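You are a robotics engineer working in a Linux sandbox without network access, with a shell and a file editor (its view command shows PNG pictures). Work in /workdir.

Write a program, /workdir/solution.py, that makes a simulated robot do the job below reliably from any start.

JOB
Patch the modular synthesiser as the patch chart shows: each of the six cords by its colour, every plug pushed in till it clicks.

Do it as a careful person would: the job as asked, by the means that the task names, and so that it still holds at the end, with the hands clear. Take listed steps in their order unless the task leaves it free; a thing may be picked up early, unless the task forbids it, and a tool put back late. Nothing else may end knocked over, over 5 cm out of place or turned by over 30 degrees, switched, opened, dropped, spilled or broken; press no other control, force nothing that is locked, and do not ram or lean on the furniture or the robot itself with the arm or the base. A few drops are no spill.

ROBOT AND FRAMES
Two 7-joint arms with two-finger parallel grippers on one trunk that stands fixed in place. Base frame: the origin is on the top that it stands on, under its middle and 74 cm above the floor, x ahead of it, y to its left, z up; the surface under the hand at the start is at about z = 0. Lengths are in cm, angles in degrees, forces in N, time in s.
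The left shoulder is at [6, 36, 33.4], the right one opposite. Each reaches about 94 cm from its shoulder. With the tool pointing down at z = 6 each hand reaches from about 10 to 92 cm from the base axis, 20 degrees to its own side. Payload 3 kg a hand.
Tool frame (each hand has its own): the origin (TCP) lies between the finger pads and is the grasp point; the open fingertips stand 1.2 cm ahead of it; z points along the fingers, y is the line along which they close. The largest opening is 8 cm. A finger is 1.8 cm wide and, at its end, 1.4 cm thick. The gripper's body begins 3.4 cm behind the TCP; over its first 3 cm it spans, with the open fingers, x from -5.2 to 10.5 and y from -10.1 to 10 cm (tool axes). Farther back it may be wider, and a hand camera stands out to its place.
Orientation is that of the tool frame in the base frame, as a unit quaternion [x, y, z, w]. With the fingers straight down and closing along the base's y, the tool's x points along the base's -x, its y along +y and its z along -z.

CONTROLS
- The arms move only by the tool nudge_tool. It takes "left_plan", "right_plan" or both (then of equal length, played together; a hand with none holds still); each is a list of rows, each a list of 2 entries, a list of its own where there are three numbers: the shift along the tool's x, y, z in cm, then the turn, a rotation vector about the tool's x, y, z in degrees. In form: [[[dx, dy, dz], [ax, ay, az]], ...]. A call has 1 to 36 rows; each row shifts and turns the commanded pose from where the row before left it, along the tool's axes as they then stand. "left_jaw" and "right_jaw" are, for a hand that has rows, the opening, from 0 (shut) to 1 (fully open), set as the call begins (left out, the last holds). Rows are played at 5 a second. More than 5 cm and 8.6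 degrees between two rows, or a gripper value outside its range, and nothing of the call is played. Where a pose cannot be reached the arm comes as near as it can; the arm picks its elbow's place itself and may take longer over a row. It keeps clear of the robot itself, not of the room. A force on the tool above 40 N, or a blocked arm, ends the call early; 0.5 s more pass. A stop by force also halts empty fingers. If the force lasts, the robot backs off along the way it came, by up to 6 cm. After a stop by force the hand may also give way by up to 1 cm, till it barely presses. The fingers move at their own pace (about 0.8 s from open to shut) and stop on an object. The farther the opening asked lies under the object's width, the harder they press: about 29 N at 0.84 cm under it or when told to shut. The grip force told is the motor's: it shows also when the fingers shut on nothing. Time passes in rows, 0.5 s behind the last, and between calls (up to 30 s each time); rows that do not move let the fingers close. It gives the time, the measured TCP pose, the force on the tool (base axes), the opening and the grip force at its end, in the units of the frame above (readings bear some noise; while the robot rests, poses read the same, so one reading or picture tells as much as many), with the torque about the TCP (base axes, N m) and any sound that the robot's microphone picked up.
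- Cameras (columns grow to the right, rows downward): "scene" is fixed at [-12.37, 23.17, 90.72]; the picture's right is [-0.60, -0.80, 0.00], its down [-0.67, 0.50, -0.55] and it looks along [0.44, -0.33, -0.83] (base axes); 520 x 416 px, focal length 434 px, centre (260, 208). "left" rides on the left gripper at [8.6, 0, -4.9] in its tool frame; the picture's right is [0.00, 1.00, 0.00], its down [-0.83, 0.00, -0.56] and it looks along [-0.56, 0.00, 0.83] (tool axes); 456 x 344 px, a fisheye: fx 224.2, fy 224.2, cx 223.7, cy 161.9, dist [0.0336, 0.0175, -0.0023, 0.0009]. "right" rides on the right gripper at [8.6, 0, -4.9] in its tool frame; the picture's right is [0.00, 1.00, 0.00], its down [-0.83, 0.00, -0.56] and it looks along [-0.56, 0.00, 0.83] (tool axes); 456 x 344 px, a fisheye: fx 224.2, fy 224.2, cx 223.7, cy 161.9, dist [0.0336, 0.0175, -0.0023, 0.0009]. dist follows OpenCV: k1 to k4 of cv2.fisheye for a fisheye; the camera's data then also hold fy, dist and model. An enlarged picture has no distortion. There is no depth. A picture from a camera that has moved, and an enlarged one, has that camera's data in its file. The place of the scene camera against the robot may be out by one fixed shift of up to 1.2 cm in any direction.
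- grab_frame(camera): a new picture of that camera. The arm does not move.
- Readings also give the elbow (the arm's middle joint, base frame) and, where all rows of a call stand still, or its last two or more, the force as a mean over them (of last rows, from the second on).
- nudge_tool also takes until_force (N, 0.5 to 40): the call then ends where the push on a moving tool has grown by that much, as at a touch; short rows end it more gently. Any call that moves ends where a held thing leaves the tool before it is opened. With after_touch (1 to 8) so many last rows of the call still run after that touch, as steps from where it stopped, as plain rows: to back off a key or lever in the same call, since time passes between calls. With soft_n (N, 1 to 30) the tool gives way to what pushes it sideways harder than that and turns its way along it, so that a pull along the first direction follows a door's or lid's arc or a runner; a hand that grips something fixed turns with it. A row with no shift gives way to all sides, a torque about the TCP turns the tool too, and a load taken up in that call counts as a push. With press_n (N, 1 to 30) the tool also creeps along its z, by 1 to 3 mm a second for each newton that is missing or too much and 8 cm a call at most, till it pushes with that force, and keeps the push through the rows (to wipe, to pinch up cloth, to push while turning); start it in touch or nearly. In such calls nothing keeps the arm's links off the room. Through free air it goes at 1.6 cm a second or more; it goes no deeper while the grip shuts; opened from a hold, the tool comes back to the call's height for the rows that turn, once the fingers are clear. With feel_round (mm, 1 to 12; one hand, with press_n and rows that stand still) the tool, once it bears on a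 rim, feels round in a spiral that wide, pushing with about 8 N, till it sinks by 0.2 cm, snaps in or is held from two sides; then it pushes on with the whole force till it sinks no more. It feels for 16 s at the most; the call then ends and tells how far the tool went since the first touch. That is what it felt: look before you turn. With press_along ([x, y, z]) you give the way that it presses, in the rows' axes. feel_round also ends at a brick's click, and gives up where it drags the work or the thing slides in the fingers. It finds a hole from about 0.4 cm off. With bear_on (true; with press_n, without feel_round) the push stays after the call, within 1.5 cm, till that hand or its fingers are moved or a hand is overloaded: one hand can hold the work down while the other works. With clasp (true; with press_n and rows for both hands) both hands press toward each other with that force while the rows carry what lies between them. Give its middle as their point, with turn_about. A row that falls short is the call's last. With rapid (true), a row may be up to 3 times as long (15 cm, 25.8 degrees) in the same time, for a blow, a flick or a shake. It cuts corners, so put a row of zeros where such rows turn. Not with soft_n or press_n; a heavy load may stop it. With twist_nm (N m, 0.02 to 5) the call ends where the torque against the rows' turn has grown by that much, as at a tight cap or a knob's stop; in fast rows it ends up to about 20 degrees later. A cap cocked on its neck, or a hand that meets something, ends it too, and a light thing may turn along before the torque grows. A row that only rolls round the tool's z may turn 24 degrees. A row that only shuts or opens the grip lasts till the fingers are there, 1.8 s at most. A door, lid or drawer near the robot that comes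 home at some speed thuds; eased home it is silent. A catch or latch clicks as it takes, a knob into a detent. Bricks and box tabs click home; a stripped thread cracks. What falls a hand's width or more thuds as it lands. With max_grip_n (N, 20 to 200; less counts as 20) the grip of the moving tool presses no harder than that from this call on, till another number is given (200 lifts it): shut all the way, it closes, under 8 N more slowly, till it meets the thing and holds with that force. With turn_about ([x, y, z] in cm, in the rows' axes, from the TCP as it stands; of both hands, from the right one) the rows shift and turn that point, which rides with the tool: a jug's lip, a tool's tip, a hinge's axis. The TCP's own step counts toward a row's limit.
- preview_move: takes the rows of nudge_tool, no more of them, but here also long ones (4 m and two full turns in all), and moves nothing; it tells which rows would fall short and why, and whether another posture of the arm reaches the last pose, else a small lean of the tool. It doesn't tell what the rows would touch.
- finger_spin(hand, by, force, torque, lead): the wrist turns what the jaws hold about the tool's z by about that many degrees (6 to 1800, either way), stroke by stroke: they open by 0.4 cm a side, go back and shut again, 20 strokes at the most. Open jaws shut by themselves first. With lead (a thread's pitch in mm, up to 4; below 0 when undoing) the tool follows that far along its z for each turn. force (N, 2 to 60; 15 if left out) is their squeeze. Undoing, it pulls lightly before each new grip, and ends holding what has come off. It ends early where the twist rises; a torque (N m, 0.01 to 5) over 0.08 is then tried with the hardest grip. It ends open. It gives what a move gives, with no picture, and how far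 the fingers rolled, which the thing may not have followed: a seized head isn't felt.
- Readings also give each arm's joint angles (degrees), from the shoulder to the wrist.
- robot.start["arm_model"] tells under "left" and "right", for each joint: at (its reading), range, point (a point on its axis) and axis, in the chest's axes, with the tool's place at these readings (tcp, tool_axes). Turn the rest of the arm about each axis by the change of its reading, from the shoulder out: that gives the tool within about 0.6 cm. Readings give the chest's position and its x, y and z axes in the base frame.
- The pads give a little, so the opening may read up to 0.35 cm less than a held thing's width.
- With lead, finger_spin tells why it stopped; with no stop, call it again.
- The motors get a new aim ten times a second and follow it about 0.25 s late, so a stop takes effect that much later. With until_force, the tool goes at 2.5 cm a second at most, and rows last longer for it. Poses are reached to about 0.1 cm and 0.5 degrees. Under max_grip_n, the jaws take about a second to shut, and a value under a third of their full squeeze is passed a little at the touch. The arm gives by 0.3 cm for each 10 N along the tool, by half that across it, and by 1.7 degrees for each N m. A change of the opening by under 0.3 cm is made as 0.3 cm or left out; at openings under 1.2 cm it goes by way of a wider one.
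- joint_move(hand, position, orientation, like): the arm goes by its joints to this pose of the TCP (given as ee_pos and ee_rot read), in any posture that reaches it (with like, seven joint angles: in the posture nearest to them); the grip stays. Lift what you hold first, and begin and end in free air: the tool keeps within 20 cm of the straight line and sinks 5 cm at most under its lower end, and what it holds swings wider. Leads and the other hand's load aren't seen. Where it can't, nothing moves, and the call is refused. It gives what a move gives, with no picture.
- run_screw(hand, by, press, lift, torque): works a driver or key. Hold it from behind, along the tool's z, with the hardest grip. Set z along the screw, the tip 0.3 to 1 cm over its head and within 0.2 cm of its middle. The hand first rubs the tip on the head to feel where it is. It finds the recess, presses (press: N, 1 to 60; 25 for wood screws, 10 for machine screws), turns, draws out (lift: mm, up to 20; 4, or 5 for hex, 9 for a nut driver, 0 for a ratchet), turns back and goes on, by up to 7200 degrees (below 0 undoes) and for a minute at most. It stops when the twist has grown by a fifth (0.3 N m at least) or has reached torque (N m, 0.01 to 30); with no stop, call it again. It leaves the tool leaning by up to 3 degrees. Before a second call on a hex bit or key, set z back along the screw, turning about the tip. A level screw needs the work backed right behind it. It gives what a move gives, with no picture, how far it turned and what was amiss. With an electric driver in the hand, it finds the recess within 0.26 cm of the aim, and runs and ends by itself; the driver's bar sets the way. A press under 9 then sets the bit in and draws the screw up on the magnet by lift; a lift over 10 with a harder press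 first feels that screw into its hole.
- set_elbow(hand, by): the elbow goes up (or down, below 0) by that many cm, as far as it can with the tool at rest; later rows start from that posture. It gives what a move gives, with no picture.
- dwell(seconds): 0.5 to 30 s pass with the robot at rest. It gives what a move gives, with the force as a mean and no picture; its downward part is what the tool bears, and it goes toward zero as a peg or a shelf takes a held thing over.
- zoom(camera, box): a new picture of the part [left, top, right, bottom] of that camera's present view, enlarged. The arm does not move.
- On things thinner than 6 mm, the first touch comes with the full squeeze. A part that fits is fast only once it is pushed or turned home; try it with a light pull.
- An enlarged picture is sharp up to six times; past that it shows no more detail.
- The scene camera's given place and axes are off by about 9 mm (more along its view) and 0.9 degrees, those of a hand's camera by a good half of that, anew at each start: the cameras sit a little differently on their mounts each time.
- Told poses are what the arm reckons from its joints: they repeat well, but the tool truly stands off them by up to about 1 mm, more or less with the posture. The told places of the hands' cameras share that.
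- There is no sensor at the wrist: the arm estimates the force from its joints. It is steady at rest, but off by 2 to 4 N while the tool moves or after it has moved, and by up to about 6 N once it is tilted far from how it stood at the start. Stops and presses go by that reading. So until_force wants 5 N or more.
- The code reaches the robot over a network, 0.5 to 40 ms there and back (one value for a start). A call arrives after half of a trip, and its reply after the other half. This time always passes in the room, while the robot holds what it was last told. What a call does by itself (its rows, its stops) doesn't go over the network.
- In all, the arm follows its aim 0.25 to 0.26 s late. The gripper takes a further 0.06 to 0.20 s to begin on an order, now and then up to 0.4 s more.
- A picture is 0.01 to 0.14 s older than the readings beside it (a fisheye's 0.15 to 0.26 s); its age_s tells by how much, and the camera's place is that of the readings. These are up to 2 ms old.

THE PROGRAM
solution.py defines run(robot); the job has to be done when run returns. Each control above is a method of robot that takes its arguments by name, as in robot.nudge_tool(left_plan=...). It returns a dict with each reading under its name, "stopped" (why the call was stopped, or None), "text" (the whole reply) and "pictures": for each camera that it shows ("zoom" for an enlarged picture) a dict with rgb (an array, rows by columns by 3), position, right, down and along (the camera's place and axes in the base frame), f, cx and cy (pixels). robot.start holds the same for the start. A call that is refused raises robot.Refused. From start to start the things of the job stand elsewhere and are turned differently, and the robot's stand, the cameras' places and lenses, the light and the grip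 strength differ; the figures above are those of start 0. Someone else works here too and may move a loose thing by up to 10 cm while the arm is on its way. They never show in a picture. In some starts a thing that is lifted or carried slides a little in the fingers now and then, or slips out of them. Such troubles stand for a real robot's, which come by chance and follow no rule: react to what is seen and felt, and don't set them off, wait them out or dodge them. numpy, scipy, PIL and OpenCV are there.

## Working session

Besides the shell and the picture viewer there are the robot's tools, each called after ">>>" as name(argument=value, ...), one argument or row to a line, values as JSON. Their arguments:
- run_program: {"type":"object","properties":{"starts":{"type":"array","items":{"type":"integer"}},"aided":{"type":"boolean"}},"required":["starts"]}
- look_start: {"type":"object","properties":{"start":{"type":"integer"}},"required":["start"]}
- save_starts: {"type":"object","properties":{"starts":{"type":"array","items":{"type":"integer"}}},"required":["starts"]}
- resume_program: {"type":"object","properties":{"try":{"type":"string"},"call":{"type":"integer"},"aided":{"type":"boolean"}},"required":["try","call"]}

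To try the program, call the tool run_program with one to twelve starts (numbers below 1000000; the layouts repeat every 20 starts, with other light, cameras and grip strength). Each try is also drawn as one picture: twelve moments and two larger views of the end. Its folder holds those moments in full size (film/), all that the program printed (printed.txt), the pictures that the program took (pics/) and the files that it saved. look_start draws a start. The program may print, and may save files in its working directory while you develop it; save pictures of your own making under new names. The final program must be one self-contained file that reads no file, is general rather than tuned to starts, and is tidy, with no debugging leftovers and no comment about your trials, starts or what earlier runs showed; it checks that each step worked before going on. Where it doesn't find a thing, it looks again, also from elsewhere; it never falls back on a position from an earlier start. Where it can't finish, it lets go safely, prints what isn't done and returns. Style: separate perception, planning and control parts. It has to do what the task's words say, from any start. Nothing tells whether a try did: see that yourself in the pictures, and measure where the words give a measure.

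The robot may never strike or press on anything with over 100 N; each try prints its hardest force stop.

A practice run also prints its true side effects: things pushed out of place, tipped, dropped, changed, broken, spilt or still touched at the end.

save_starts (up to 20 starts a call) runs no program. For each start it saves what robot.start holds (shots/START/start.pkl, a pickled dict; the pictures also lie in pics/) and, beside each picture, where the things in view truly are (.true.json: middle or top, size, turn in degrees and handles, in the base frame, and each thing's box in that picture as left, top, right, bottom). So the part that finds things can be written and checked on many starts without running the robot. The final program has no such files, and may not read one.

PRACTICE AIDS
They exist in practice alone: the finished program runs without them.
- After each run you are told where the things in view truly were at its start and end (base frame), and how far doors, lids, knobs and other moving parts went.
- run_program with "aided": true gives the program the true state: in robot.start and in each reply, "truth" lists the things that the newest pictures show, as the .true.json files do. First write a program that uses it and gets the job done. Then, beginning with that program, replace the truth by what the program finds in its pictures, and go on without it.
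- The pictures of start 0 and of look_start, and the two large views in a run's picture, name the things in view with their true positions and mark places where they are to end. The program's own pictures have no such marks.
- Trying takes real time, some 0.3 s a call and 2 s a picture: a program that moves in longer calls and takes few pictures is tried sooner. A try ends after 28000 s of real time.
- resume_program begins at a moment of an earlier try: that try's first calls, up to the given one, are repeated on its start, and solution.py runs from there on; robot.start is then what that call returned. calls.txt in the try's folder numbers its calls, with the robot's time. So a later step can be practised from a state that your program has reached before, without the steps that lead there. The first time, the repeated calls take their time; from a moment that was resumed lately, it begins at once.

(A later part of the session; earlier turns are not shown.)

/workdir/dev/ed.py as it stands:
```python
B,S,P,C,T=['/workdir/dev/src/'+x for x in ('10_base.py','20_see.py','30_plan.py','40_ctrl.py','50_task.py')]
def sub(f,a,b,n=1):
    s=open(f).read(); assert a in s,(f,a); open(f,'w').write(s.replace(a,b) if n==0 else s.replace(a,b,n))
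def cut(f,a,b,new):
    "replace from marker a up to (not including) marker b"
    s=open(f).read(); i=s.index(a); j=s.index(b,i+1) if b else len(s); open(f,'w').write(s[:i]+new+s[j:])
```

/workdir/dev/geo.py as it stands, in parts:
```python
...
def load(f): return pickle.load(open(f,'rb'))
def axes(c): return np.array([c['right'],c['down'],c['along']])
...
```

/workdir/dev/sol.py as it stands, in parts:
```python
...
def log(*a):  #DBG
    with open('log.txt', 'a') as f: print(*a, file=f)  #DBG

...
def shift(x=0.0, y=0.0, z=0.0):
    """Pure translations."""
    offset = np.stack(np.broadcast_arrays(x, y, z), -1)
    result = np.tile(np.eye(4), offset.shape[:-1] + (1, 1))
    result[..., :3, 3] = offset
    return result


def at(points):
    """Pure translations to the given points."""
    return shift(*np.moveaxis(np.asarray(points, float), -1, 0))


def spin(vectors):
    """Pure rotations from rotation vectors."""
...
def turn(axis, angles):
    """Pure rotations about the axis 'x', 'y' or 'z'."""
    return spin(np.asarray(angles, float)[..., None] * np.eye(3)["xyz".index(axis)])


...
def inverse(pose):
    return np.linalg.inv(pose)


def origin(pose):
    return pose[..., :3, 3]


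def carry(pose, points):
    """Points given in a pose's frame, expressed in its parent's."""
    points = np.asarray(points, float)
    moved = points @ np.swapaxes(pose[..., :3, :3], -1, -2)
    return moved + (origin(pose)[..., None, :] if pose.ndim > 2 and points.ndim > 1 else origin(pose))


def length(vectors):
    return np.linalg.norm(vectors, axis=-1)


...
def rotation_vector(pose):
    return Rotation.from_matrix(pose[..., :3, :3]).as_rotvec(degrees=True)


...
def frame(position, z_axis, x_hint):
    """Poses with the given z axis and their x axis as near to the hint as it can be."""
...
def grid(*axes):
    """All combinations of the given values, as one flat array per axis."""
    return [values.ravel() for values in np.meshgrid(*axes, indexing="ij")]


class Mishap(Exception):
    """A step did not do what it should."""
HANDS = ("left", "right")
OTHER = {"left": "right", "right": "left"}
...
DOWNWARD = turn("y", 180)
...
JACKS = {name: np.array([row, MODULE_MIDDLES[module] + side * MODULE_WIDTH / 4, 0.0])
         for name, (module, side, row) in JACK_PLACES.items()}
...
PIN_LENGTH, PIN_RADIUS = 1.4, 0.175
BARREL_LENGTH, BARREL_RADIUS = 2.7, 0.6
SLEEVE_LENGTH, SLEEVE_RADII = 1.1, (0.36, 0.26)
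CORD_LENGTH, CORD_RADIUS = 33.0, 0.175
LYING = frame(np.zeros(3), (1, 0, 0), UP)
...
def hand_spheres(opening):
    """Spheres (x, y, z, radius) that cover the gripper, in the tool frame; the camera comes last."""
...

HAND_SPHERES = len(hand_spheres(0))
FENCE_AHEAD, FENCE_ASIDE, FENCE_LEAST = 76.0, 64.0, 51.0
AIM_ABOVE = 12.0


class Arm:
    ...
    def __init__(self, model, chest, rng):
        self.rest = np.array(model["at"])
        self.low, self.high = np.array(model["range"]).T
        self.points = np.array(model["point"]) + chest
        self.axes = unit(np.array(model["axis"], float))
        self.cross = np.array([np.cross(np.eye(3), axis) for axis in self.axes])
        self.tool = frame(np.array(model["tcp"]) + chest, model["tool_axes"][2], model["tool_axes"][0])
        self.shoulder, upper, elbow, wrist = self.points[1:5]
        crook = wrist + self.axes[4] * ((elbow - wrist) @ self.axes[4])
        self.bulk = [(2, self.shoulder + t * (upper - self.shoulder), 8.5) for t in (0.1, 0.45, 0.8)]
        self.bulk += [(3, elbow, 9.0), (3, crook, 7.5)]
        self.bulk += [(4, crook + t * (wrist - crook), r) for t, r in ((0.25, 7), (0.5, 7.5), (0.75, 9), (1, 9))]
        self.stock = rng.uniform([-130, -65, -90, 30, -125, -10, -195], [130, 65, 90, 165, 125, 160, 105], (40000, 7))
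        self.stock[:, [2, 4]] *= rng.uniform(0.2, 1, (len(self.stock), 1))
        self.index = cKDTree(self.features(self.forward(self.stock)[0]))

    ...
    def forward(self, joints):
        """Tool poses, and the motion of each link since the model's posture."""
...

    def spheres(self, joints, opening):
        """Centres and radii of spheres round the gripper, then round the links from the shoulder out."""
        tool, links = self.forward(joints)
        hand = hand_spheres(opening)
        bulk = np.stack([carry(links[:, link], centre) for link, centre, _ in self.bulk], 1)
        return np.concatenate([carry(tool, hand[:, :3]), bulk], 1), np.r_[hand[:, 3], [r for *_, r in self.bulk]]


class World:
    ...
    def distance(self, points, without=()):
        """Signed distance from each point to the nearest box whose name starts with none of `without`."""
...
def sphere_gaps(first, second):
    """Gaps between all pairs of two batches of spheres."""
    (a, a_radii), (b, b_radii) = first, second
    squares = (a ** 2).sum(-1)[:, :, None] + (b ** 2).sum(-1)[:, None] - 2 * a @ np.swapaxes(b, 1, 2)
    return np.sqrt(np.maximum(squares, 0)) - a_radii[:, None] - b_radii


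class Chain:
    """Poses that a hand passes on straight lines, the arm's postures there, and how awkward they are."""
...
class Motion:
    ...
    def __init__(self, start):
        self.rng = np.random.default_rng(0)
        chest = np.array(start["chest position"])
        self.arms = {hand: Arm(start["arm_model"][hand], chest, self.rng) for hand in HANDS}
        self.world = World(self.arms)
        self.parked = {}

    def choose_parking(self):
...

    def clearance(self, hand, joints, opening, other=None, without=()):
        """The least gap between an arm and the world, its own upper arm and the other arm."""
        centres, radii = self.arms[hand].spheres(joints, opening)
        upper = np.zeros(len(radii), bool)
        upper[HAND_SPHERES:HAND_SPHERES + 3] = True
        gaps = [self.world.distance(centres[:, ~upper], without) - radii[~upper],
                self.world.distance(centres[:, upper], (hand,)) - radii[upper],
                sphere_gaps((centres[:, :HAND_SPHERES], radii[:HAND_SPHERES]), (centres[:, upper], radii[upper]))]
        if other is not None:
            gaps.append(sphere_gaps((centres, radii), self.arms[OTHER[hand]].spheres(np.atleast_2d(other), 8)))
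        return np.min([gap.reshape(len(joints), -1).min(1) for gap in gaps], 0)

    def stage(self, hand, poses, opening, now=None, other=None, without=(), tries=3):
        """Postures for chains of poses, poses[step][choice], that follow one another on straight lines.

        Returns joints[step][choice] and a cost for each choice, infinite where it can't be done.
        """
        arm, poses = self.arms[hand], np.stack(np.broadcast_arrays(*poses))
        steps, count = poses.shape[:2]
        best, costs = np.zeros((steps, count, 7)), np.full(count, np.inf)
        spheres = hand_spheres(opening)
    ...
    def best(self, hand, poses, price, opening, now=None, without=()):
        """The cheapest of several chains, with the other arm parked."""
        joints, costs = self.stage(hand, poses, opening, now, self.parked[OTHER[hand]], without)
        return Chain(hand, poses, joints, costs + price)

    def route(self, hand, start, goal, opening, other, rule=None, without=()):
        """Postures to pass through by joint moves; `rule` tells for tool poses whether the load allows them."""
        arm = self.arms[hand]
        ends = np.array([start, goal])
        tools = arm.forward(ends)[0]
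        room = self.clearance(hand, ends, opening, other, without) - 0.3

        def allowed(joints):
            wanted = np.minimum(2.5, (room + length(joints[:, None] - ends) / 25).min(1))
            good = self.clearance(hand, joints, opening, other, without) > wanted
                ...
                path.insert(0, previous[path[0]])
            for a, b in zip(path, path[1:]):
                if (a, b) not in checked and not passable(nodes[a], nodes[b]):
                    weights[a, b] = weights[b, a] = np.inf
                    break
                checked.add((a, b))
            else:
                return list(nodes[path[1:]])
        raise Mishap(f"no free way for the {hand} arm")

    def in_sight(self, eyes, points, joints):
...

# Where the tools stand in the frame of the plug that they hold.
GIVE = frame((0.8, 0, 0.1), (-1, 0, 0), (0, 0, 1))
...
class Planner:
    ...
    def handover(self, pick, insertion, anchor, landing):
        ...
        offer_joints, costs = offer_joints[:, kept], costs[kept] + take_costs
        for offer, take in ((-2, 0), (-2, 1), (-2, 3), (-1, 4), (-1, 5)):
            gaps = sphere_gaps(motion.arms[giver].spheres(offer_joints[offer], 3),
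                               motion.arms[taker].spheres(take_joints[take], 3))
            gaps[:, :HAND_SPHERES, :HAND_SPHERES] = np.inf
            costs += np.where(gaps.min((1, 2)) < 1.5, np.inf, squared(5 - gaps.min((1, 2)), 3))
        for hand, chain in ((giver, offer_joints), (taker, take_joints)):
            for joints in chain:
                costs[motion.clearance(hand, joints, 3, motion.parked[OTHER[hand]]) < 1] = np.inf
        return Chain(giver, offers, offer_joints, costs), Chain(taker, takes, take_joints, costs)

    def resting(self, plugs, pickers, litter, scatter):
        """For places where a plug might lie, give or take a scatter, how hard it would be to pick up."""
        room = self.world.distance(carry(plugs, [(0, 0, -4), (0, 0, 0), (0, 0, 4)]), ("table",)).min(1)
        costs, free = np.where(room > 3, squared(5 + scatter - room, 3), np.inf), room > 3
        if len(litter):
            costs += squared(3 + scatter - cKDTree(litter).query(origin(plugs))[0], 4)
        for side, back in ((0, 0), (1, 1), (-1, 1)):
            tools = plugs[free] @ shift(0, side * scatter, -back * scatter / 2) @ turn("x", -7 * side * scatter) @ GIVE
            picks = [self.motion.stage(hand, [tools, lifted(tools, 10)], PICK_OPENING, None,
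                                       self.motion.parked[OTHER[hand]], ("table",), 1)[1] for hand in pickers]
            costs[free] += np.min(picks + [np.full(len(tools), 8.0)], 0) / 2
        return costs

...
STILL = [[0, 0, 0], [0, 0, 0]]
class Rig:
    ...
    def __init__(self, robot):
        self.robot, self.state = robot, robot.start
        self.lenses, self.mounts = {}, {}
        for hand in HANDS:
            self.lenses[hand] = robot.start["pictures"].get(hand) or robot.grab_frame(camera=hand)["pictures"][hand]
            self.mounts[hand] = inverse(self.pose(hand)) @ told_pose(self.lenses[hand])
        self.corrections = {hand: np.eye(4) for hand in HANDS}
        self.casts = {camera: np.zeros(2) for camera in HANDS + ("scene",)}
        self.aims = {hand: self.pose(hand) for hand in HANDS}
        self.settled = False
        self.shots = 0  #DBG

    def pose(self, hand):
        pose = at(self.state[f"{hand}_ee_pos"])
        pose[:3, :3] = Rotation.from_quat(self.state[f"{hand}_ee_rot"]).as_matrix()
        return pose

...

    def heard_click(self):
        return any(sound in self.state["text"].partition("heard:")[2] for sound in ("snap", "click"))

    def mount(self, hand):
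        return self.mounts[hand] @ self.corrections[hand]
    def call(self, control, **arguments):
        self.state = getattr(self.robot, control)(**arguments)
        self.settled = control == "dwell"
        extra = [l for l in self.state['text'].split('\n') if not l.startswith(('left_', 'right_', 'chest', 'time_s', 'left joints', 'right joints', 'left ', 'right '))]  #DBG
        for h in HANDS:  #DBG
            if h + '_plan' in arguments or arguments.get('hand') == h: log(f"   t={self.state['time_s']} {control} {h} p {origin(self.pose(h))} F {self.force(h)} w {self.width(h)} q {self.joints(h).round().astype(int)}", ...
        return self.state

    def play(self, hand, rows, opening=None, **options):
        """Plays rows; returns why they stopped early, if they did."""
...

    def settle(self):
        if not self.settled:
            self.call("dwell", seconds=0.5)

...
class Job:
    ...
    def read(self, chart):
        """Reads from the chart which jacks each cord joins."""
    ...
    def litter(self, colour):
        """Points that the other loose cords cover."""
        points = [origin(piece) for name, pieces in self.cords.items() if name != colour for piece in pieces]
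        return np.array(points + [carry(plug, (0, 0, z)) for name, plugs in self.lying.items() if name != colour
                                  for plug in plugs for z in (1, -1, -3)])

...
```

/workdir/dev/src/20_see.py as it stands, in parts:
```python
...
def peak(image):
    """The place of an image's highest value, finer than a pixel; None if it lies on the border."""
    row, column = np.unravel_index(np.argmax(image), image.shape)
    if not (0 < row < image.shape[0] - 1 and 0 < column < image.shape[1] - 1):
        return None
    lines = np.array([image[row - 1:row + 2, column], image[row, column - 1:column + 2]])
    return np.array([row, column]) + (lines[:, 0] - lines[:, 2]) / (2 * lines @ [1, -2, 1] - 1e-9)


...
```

```bash
cd /workdir; grep -nE -B1 -A3 "R feel" runs/022_start25/log.txt | cut -c1-900; grep -E "R soft|R ff 0.35|R start" runs/022_start25/log.txt | cut -c1-200; python3 - <<'E'
import json,glob
t=json.load(open(glob.glob('/workdir/shots/0/pics/*scene*.true.json')[0])); T=t['things'] if isinstance(t,dict) else t
for x in T:
    if 'patch cord' not in x['name'] and 'patch plug' not in x['name']: print(str({k:v for k,v in x.items() if k!='box'})[:260])
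E
```

```text
46-   t=197.0 nudge_tool left p [ 32.24 -25.4    7.12] F [1.1 1.5 1.9] w 1.15 q [67 42  0 97  0 43  7] stopped in row 5 (left hand): it sank and bears again, or is held from two sides; the commanded pose is now the measured one ['the left tool went since the first touch: [-0.12, 0.28, -1.38]', 'heard: snap', 'stopped in row 5 (left hand): it sank and bears again, or is held from two sides; the commanded pose is now the measured one']
47:R feel [-0.16  0.28 -1.26] [ 1.69  0.88 -0.41] [1.1 1.5 1.9] True stopped in row 5 (left hand): it sank and bears again, or is held from two sides; the commanded pose is now the measured one 1.15
48-the left tool went since the first touch: [-0.12, 0.28, -1.38]
49-chest position: [0.01, -0.02, 33.41]
50-chest axes: [[1.0, 0.0, 0.0], [0.0, 1.0, 0.0], [0.0, 0.0, 1.0]]
R start [0. 0. 0.] [0. 0. 0.] [-2.  -3.5  2.9] False stopped in row 11 (left hand): the force on the tool changed by as much as was asked; the commanded pose now lies on the row's line, as far along a
R ff 0.35 0.8 [ 0.04  0.04 -0.18] [-0.34  0.33 -0.  ] [-1.7 -1.   9.3] False None 1.12
R ff 0.35 1.2 [ 0.01  0.05 -0.26] [-0.55  0.19 -0.  ] [-0.8 -1.5 13.5] False None 1.12
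R ff 0.35 1.5 [ 0.    0.07 -0.36] [-0.71  0.14 -0.  ] [-0.4 -2.7 16.6] False None 1.12
R ff 0.35 1.8 [-0.01  0.12 -0.7 ] [-0.71  0.14 -0.  ] [ 0.5 -2.9 14.3] True None 1.12
R soft 2 press 12 [ 0.03 -0.07 -0.15] [ 0.21  0.14 -0.16] [-1.4 -2.3 10.4] False None 1.12
R soft 2 press 18 [ 0.05 -0.06 -0.25] [-0.1   0.06 -0.16] [-0.7 -1.7 18.2] False None 1.12
R soft 2 press 24 [-0.02  0.06 -1.11] [ 0.    0.   -0.16] [-1.2  1.7 23.3] True None 1.12
R soft None press 12 [ 0.05 -0.2   0.55] [-0.68 -0.27 -0.16] [ 2.  -0.4 13. ] False None 1.12
R soft None press 18 [ 0.05 -0.23  0.54] [-0.58 -0.33 -0.16] [ 1.2  1.6 17. ] False None 1.12
R soft None press 24 [ 0.13 -0.37  0.27] [-0.9  -0.41 -0.16] [ 1.3  0.7 23. ] False None 1.12
```

```bash
cd /workdir; sed -n 18,52p runs/022_start25/log.txt | grep -v "^R " | cut -c1-250; grep -n "" runs/022_start25/calls.txt | tail -60 | sed -n 10,26p | cut -c1-260
```

```text
   t=163.2 nudge_tool left p [ 32.4  -25.71   8.52] F [-1.3  0.7  8. ] w 1.12 q [68 40 -1 98  0 42  7]  
   t=166.7 nudge_tool left p [ 32.43 -25.75   8.23] F [-1.4 -2.3 10.4] w 1.12 q [68 40 -1 98  0 42  7]  
   t=169.3 nudge_tool left p [ 32.45 -25.74   8.13] F [-0.7 -1.7 18.2] w 1.12 q [68 40 -1 98  0 42  7]  
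   t=171.8 nudge_tool left p [ 32.38 -25.62   7.27] F [-1.2  1.7 23.3] w 1.12 q [68 41 -1 98  0 41  7]  ['heard: snap']
   t=174.1 nudge_tool left p [ 32.38 -25.61   7.26] F [ 2.7 -6.5  1.5] w 1.12 q [67 41  0 98  0 41  7]  
   t=176.4 nudge_tool left p [ 32.27 -25.42   7.53] F [  2.4  -8.1 -11.9] w 1.12 q [67 41 -1 98  0 42  7]  
   t=178.3 nudge_tool left p [ 32.56 -25.68   9.52] F [-0.2 -1.3  1.2] w 1.12 q [67 39 -1 98  0 43  7]  ['heard: pop']
   t=180.5 nudge_tool left p [ 32.42 -25.78   8.96] F [-1.3  3.3  9.6] w 1.12 q [68 40 -1 98  0 42  7]  
   t=182.2 nudge_tool left p [ 32.48 -25.92   8.93] F [-0.1  1.9 18.7] w 1.12 q [67 40  0 98  0 42  7]  
   t=185.7 nudge_tool left p [ 32.45 -25.88   8.93] F [ 2.  -0.4 13. ] w 1.12 q [67 40  0 99  0 41  7]  
   t=188.2 nudge_tool left p [ 32.45 -25.91   8.92] F [ 1.2  1.6 17. ] w 1.12 q [67 40  0 98  0 42  7]  
   t=190.8 nudge_tool left p [ 32.53 -26.05   8.65] F [ 1.3  0.7 23. ] w 1.12 q [67 40  0 98  0 41  7]  
   t=191.9 nudge_tool left p [ 32.44 -25.88   8.54] F [ 3.8 -6.  24.3] w 1.15 q [67 40  0 99  0 41  8]  
   t=193.0 nudge_tool left p [ 32.35 -25.71   8.49] F [ 4.5 -8.8 25.2] w 1.15 q [67 40  0 98  0 42  7]  
   t=197.0 nudge_tool left p [ 32.24 -25.4    7.12] F [1.1 1.5 1.9] w 1.15 q [67 42  0 97  0 43  7] stopped in row 5 (left hand): it sank and bears again, or is held from two sides; the commanded pose is now the measured one ['the left tool went sinc
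the left tool went since the first touch: [-0.12, 0.28, -1.38]
chest position: [0.01, -0.02, 33.41]
chest axes: [[1.0, 0.0, 0.0], [0.0, 1.0, 0.0], [0.0, 0.0, 1.0]]
heard: snap
stopped in row 5 (left hand): it sank and bears again, or is held from two sides; the commanded pose is now the measured one
108:108 158.8 s nudge_tool
109:109 160.6 s nudge_tool
110:110 162.1 s nudge_tool
111:111 163.2 s nudge_tool
112:112 164.2 s dwell
113:113 166.7 s nudge_tool
114:114 169.3 s nudge_tool
115:115 171.8 s nudge_tool
116:116 174.1 s nudge_tool
117:117 176.4 s nudge_tool
118:118 178.3 s nudge_tool
119:119 180.5 s nudge_tool
120:120 182.2 s nudge_tool
121:121 183.2 s dwell
122:122 185.7 s nudge_tool
123:123 188.2 s nudge_tool
124:124 190.8 s nudge_tool
```

```bash
cd /workdir/dev
python3 - <<'E'
from ed import *
# ---- arms
sub(P,'''    def spheres(self, joints, opening):
        """Centres and radii of spheres round the gripper, then round the links from the shoulder out."""
        tool, links = self.forward(joints)
        hand = hand_spheres(opening)
        bulk = np.stack([carry(links[:, link], centre) for link, centre, _ in self.bulk], 1)
        return np.concatenate([carry(tool, hand[:, :3]), bulk], 1), np.r_[hand[:, 3], [r for *_, r in self.bulk]]
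''','''    def spheres(self, joints, opening):
        """Centres and radii of spheres round the gripper, the links from the shoulder out, and the shoulder's housing."""
        tool, links = self.forward(joints)
        hand = hand_spheres(opening)
        bulk = np.stack([carry(links[:, link], centre) for link, centre, _ in self.bulk], 1)
        return np.concatenate([carry(tool, hand[:, :3]), bulk], 1), np.r_[hand[:, 3], [r for *_, r in self.bulk]]
''')
sub(P,'''        self.stock = rng.uniform''','''        self.bulk += [(0, self.shoulder + side * self.axes[1], 9.5) for side in (-11, 11)]
        self.stock = rng.uniform''')
sub(P,'''HAND_SPHERES = len(hand_spheres(0))
''','''HAND_SPHERES = len(hand_spheres(0))
GRIPPER, UPPER_ARM = np.arange(HAND_SPHERES), HAND_SPHERES + np.arange(3)
BELOW_ELBOW = np.r_[GRIPPER, HAND_SPHERES + np.arange(3, 9)]
PARKED = np.array([0.0, -45, 0, 115, 0, 105, 0])
''')
cut(P,'''        self.parked = {}
''','''    def stage(self''','''
    def clearance(self, hand, joints, opening, other=None, without=()):
        """The least gap between an arm and the world, its own upper arm and the other arm."""
        centres, radii = self.arms[hand].spheres(joints, opening)
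        gaps = [self.world.distance(centres[:, BELOW_ELBOW], without) - radii[BELOW_ELBOW],
                self.world.distance(centres[:, UPPER_ARM], (hand,)) - radii[UPPER_ARM],
                sphere_gaps((centres[:, GRIPPER], radii[GRIPPER]), (centres[:, UPPER_ARM], radii[UPPER_ARM]))]
        if other is not None:
            gaps.append(sphere_gaps((centres, radii), self.arms[OTHER[hand]].spheres(np.atleast_2d(other), 8)))
        return np.min([gap.reshape(len(joints), -1).min(1) for gap in gaps], 0)

''')
s=open(P).read()
for a in ('self.motion.parked[OTHER[hand]]','motion.parked[OTHER[hand]]','self.parked[OTHER[hand]]'): s=s.replace(a,'PARKED')
open(P,'w').write(s)
cut(P,'# Where the tools stand',None,r'''# Where the tools stand in the frame of the plug that they hold, and the taker's when it lets one fall flat.
GIVE = frame((0.8, 0, 0.1), (-1, 0, 0), (0, 0, 1))
TAKE = shift(z=-2.2)
SLANTING = shift(z=PIN_LENGTH) @ turn("y", -50) @ shift(z=-PIN_LENGTH) @ TAKE
TAIL = np.array([0, 0, -BARREL_LENGTH - SLEEVE_LENGTH])
PICK_OPENING, TAKE_OPENING, LOOSE_OPENING = 2.5, 4.5, 1.9
ROLL = 42.0
FINGERTIP, FINGER_HALF_WIDTH = 1.2, 0.9
HOVER, AIM_HEIGHT, OVER_PLUGS, FULL_DROP, HANGING = 7.0, 2.4, 16.0, 35.0, 43.0

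# `thing` is a lying plug or piece of cord, `hold` the tool's pose in its frame, and `drop`, for a piece of cord,
# how far the longer end will hang.
Grasp = namedtuple("Grasp", "thing hold drop")
Transfer = namedtuple("Transfer", "cost grasp pick offer take jack insertion landing")
# What bears on one cord: its open jacks, where its seated end is, all seated plugs, the middles of other things
# on the table, where grasps have failed, and how the arms stand.
Scene = namedtuple("Scene", "jacks anchor seated litter failures postures")


def lifted(pose, height):
    """The same pose at another height."""
    return shift(z=height - pose[..., 2, 3]) @ pose


def between(first, second, share):
    """A pose on the straight way from one pose to another."""
    change = inverse(first) @ second
    return first @ at(origin(change) * share) @ spin(rotation_vector(change) * share)


def squared(values, scale):
    return (np.maximum(values, 0) / scale) ** 2


def nearest(points, others):
    """For each point, how far it is on the table to the nearest of the others."""
    return cKDTree(others[:, :2]).query(points[..., :2])[0] if len(others) else np.full(points.shape[:-1], 99.0)


def leaning_holds(depth, middle):
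    """Holds on a lying thing, from both ends and at several leans, with the fingertips a depth under its axis."""
    way, lean = grid((0, 180), (0, -12, 18, 32))
    corner = shift(FINGER_HALF_WIDTH * np.sign(lean), 0, -FINGERTIP)
    return shift(-depth, 0, middle) @ turn("x", way) @ turn("y", lean - 90) @ corner, lean


def crowding(tools, scene):
    """The cost of setting the open fingers down among other things, or where a grasp has failed before."""
    fingers = carry(tools, [(0, side * (PICK_OPENING / 2 + 0.6), FINGERTIP) for side in (-1, 1)])
    thick = scene.litter[:, 2] > 2 * CORD_RADIUS
    costs = squared(1.8 - nearest(fingers, scene.litter[thick]), 0.25) + squared(2.2 - nearest(fingers, scene.litter[~thick]), 1.2)
    return np.minimum(costs.sum(-1), 10) + sum(4.0 * (length(origin(tools) - place) < 1.2) for place in scene.failures)


def leash(start, anchor, slack=25.0):
    """A rule for the tool poses of a carrying hand: the cord hangs clear, or stays slack towards its anchor."""
    if anchor is None:
        return lambda tools: tools[:, 2, 3] > min(start[2], HANGING) - 5
    most = max(slack, length(start - anchor) + 1)
    return lambda tools: (length(origin(tools) - anchor) < most) & (tools[:, 2, 3] > OVER_PLUGS - 2)


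def leash_to_jack(start, anchor, landing):
    """The same for the way from the handover to the jack."""
    return leash(start, anchor) if landing is None else leash(start, origin(landing), CORD_LENGTH + 1)


class Planner:
    """Works out how a plug gets from the table through both hands into its jack."""

    def __init__(self, motion, panel):
        self.motion, self.world, self.panel = motion, motion.world, panel

    def mouth(self, jack):
        return carry(self.panel, JACKS[jack])

    def anchor(self, jack):
        """Where the cord leaves a plug that sits in the jack."""
        return self.mouth(jack) - TAIL

    def joined(self, first, end, second, rule):
        """Whether there is a way from a step of one chain to the start of the next."""
        return self.motion.route(first.hand, first.joints[end], second.joints[0], 2, PARKED, rule) is not None

    def pick(self, hand, grasp, scene):
        """From a sidelong look down to a grasp and up again: till the cord hangs free, or a little towards its anchor."""
        tool = grasp.thing @ grasp.hold
        if scene.anchor is None:
            x, y, z, roll = grid((0, 10, 20, -8), (0, -12, 12, -24, 24), (HANGING, HANGING - 12), (-ROLL, ROLL))
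            tops, price = shift(x, y) @ lifted(tool, z), np.hypot(x, y) / 20 + (HANGING - z) / 6
        else:
            price, z, roll = grid((0.15, 0.35, 0.6), (21, 17), (-ROLL, ROLL))
            tops = at((scene.anchor - origin(tool)) * [1, 1, 0] * price[:, None]) @ lifted(tool, z)
        hover = tool @ shift(z=-HOVER)
        poses = [hover @ turn("z", roll), tool, hover] + [between(hover, tops, share) for share in (1 / 3, 2 / 3, 1)]
        return self.motion.best(hand, poses, price + crowding(tool, scene), PICK_OPENING, scene.postures[hand], ("table",))

    def insertion(self, hand, jack, cord_way, seated, tops=(OVER_PLUGS,)):
        """Down from some heights into a jack, with the side where the cord leaves the fingers turned about the given way."""
        tools = self.panel @ at(JACKS[jack]) @ turn("z", np.arange(0, 360, 10)) @ DOWNWARD @ TAKE
        price = squared(np.degrees(np.arccos(np.clip(-tools[:, :3, 0] @ cord_way, -1, 1))) - 25, 40)
        for other in set(seated) - {jack}:
            x, y, _ = carry(inverse(tools), self.mouth(other)).T
            price += 1.5 * ((x > 0) & (x < 6) & (abs(y) < 1.6)) + squared(4.2 - np.hypot(2 * x, y), 0.8)
        poses = [lifted(tools, top) for top in tops] + [shift(z=AIM_HEIGHT) @ tools, tools]
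        return self.motion.best(hand, poses, price, LOOSE_OPENING, None, ("synth", f"plug {jack}"))

    def pickers(self, jacks, seated):
        """The hands whose partner can put a plug into one of the jacks."""
        return [OTHER[hand] for hand in HANDS
                if any(self.insertion(hand, jack, self.panel[:3, 0], seated).cost < 6 for jack in jacks)]

    def handover(self, pick, insertion, anchor, landing):
        """The giver's chain (lay the cord, offer, draw back) and the taker's (look twice, line up, take, roll both ways)."""
        motion, giver, taker, count = self.motion, pick.hand, insertion.hand, 300
        if landing is None:
            places = anchor + motion.rng.uniform([-11, -12, 12], [7, 12, 17], (count, 3))
            price = squared(length(places - anchor) - 16, 3)
        else:
            places = carry(landing, motion.rng.uniform([20, -6, -22], [26, 6, -13], (count, 3)))
            price = squared(length(places - origin(landing)) - 27, 3)
        outward = np.sign(motion.arms[giver].shoulder[1]) * 90
        azimuth, tilt, roll = motion.rng.uniform([outward - 90, 52, -25], [outward + 90, 88, 25], (count, 3)).T
        level = at(places) @ turn("z", azimuth) @ turn("y", 180 - tilt) @ turn("z", 180)
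        give, take = level @ turn("z", roll) @ GIVE, level @ TAKE
        offers = [give, give @ shift(3, 0, -8)]
        wait = take @ shift(3, 0, -6)
        takes = [wait @ turn("z", -ROLL), wait @ turn("z", ROLL), take @ shift(z=-3), take,
                 take @ turn("z", -ROLL), take @ turn("z", ROLL)]
        if landing is not None:
            over = at(origin(landing) - carry(level, (0, 0, -7))) @ give
            offers[:0] = lifted(over, HANGING), lifted(over, FULL_DROP + 1), between(lifted(over, FULL_DROP + 1), give, 0.5)
        offer_joints, costs = motion.stage(giver, offers, 3, pick.joints[-1], tries=2)
        costs += price + squared(abs(roll), 30)
        kept = np.argsort(costs)[:100]
        offers, takes = [poses[kept] for poses in offers], [poses[kept] for poses in takes]
        take_joints, take_costs = motion.stage(taker, takes, TAKE_OPENING, insertion.joints[0], tries=2)
        offer_joints, costs = offer_joints[:, kept], costs[kept] + take_costs
        for offer, take in ((-2, 0), (-2, 1), (-2, 3), (-1, 4), (-1, 5)):
            gaps = sphere_gaps(motion.arms[giver].spheres(offer_joints[offer], 3),
                               motion.arms[taker].spheres(take_joints[take], 3))
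            gaps[:, :HAND_SPHERES, :HAND_SPHERES] = np.inf
            costs += np.where(gaps.min((1, 2)) < 1.5, np.inf, squared(5 - gaps.min((1, 2)), 3))
        for hand, chain in ((giver, offer_joints), (taker, take_joints)):
            for joints in chain:
                costs[motion.clearance(hand, joints, 3, PARKED) < 1] = np.inf
        for _ in range(4):
            offer, take = Chain(giver, offers, offer_joints, costs), Chain(taker, takes, take_joints, costs)
            if np.isinf(offer.cost) or (
                    self.joined(pick, -1, offer, leash(origin(pick.poses[-1]), anchor))
                    and self.joined(take, 3, insertion, leash_to_jack(origin(take.poses[3]), anchor, landing))):
                return offer, take
            log('     no route')  #DBG
            costs[offer.choice] = np.inf
        offer.cost = np.inf
        return offer, take

    def resting(self, plugs, pickers, litter, scatter):
        """For places where a plug might lie, give or take a scatter, how hard it would be to pick up."""
        room = self.world.distance(carry(plugs, [(0, 0, -4), (0, 0, 0), (0, 0, 4)]), ("table",)).min(1)
        costs, free = np.where(room > 3, squared(5 + scatter - room, 3), np.inf), room > 3
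        costs += squared(4 + scatter - nearest(origin(plugs), litter), 2.6)
        for side, back in ((0, 0), (1, 1), (-1, 1)):
            tools = plugs[free] @ shift(0, side * scatter, -back * scatter / 2) @ turn("x", -7 * side * scatter) @ GIVE
            picks = [self.motion.stage(hand, [tools, lifted(tools, 10)], PICK_OPENING, None, PARKED, ("table",), 1)[1]
                     for hand in pickers]
            costs[free] += np.min(picks + [np.full(len(tools), 8.0)], 0) / 2
        return costs

    def landings(self, scene):
        """Triples of cost, first jack and a place where the cord's other plug may wait; the best first."""
        options = []
        for first, second in (scene.jacks, scene.jacks[::-1]):
            angle, reach = grid(np.arange(0, 360, 10), (18.0, 21.0, 24.0, 27.0))
            plugs = at(self.mouth(first) * [1, 1, 0]) @ turn("z", angle) @ shift(reach, 0, BARREL_RADIUS) @ LYING
            costs = self.resting(plugs, self.pickers([second], scene.seated), scene.litter, 3) + squared(reach - 24, 3)
            options += [(cost, first, plug) for cost, plug in zip(costs, plugs) if cost < 16]
        return sorted(options, key=lambda option: option[0])

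    def transfer(self, plugs, scene):
        """The best way to get one of the lying plugs into one of the open jacks; None if there is none."""
        plans, landings = [], None
        grasps = [Grasp(plug, GIVE, None) for plug in plugs]
        for giver in self.pickers(scene.jacks, scene.seated) if plugs else ():
            pick, grasp = min(((self.pick(giver, grasp, scene), grasp) for grasp in grasps), key=lambda pair: pair[0].cost)
            log('   plan', giver, 'pick', round(pick.cost, 1), 'crowd', crowding(grasp.thing @ GIVE, scene))  #DBG
            if pick.cost > 9:
                continue
            if landings is None:
                landings = self.landings(scene) if scene.anchor is None else [(0, scene.jacks[0], None)] * 3
            tried = 0
            for cost, jack, landing in landings:
                if tried == 8 or any(plan.cost < cost + pick.cost + 4 for plan in plans):
                    break
                cord_way = self.panel[:3, 0] if landing is None else landing[:3, 2]
                insertion = self.insertion(OTHER[giver], jack, cord_way, scene.seated)
                if np.isfinite(insertion.cost):
                    offer, take = self.handover(pick, insertion, scene.anchor, landing)
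                    log('     try', jack, 'landing', round(cost, 1), '' if landing is None else origin(landing)[:2], 'insertion', round(insertion.cost, 1), 'handover', round(offer.cost, 1), origin(take.poses[3]), take.poses[3][:3, 2])  #DBG
                    tried, cost = tried + 1, cost + pick.cost + insertion.cost + offer.cost
                    plans.append(Transfer(cost, grasp, pick, offer, take, jack, insertion, landing))
        return min((plan for plan in plans if np.isfinite(plan.cost)), key=lambda plan: plan.cost, default=None)

    def staging(self, hand, grasp, now, pickers, scene):
        """A chain that lays a held cord out so that one of the pickers can take its plug."""
        rng, count = self.motion.rng, 700
        if scene.anchor is None:
            x, y, way = rng.uniform([8, -70, 0], [52, 70, 360], (count, 3)).T
            plugs = shift(x, y, BARREL_RADIUS) @ turn("z", way) @ LYING
            cord = self.world.distance(carry(plugs, np.linspace((0, 0, -4), (0, 0, -24), 6)), ("table",)).min(1)
            plugs, price = plugs[cord > 1], squared(6 - cord[cord > 1], 4)
        else:
            angle, reach, way = rng.uniform([0, 14, -50], [360, 26, 50], (count // 2, 3)).T
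            plugs = at(scene.anchor * [1, 1, 0]) @ turn("z", angle) @ shift(reach, 0, BARREL_RADIUS) @ turn("z", way) @ LYING
            price = squared(abs(way), 50)
        price = price + self.resting(plugs, pickers, scene.litter, 3 if grasp.drop else 1)
        plugs, price = plugs[np.argsort(price)[:120]], np.sort(price)[:120]
        if grasp.drop:
            plugs, price = np.repeat(plugs, 3, 0), np.repeat(price, 3)
            hold = turn("x", rng.uniform(0, 360, len(plugs))) @ shift(x=1.5) @ GIVE
            drop, over, down = grasp.drop, plugs @ hold, plugs @ shift(z=-0.8 * grasp.drop) @ hold
        else:
            drop, over, down = FULL_DROP, plugs @ shift(z=-22) @ grasp.hold, plugs @ grasp.hold
        low = shift(z=4) @ down
        poses = [lifted(down, OVER_PLUGS)]
        if scene.anchor is None:
            poses = [lifted(over, HANGING), lifted(over, drop + 1), between(lifted(over, drop + 1), low, 0.5)]
        return self.motion.best(hand, poses + [low, down], price, PICK_OPENING, now, ("table",))

    def restaging(self, plugs, cord, scene):
        """A grasp on a plug or the cord, its pick and a better way to lay it out; None if there is none."""
        grasps, price = [], []
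        for plug in plugs:
            for middle in (-1.0, -2.0):
                for hold, lean in zip(*leaning_holds(BARREL_RADIUS - 0.15, middle)):
                    grasps.append(Grasp(plug, hold, None))
                    price.append(abs(lean) / 25)
        for piece in cord if scene.anchor is None else ():
            near = min([length(origin(piece) - carry(plug, TAIL)) for plug in plugs], default=8)
            for hold, lean in zip(*leaning_holds(CORD_RADIUS, 0)):
                grasps.append(Grasp(piece, hold, max(FULL_DROP - near, 20)))
                price.append(1.5 + near / 10 + squared(abs(lean), 22))
        if not grasps:
            return None
        tools = np.array([grasp.thing @ grasp.hold for grasp in grasps])
        costs = np.concatenate([self.motion.stage(hand, [tools @ shift(z=-HOVER), tools], PICK_OPENING, None, PARKED, ("table",))[1]
                                + price + crowding(tools, scene) for hand in HANDS])
        pickers, tried = self.pickers(scene.jacks, scene.seated), dict.fromkeys(HANDS, 0)
        for k in np.argsort(costs)[:min(40, np.isfinite(costs).sum())]:
            hand, grasp = HANDS[k // len(grasps)], grasps[k % len(grasps)]
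            if tried[hand] == 4:
                continue
            pick = self.pick(hand, grasp, scene)
            if pick.cost < 12:
                tried[hand] += 1
                staging = self.staging(hand, grasp, pick.joints[-1], pickers, scene)
                log('   restage', hand, 'drop', grasp.drop, origin(grasp.thing)[:2], pick.poses[1][:3, 2], 'costs', round(costs[k], 1), round(pick.cost, 1), round(staging.cost, 1), origin(staging.poses[0])[:2], origin(staging.poses[-1])[:2], pickers)  #DBG
                if staging.cost < 13 and self.joined(pick, -1, staging, leash(origin(pick.poses[-1]), scene.anchor)):
                    return grasp, pick, staging
        return None
''')
sub(P,'''        raise Mishap(f"no free way for the {hand} arm")
''','''        return None
''')
sub(P,'''"""Postures to pass through by joint moves; `rule` tells for tool poses whether the load allows them."""''','''"""Postures to pass through by joint moves, or None; `rule` tells for tool poses whether the load allows them."""''')
# ---- control
sub(C,'''    def heard_click(self):
        return any(sound in self.state["text"].partition("heard:")[2] for sound in ("snap", "click"))

''','')
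sub(C,'''        self.settled = False
''','''        self.settled, self.clicks = False, 0
''')
sub(C,'''        self.settled = control == "dwell"
''','''        self.settled = control == "dwell"
        self.clicks += any(sound in self.state["text"].partition("heard:")[2] for sound in ("snap", "click"))
''')
sub(C,'''    def settle(self):''','''    def press(self, hand, force, way, feel=None):
        """Pushes one way (tool frame), either feeling round by so many mm or giving way sideways; tells if it clicked."""
        clicks, manner = self.clicks, dict(feel_round=feel) if feel else dict(soft_n=2)
        self.play(hand, [STILL] * 7, press_n=force, press_along=way.tolist(), **manner)
        return self.clicks > clicks

    def settle(self):''')
E
```

```text
(no output)
```

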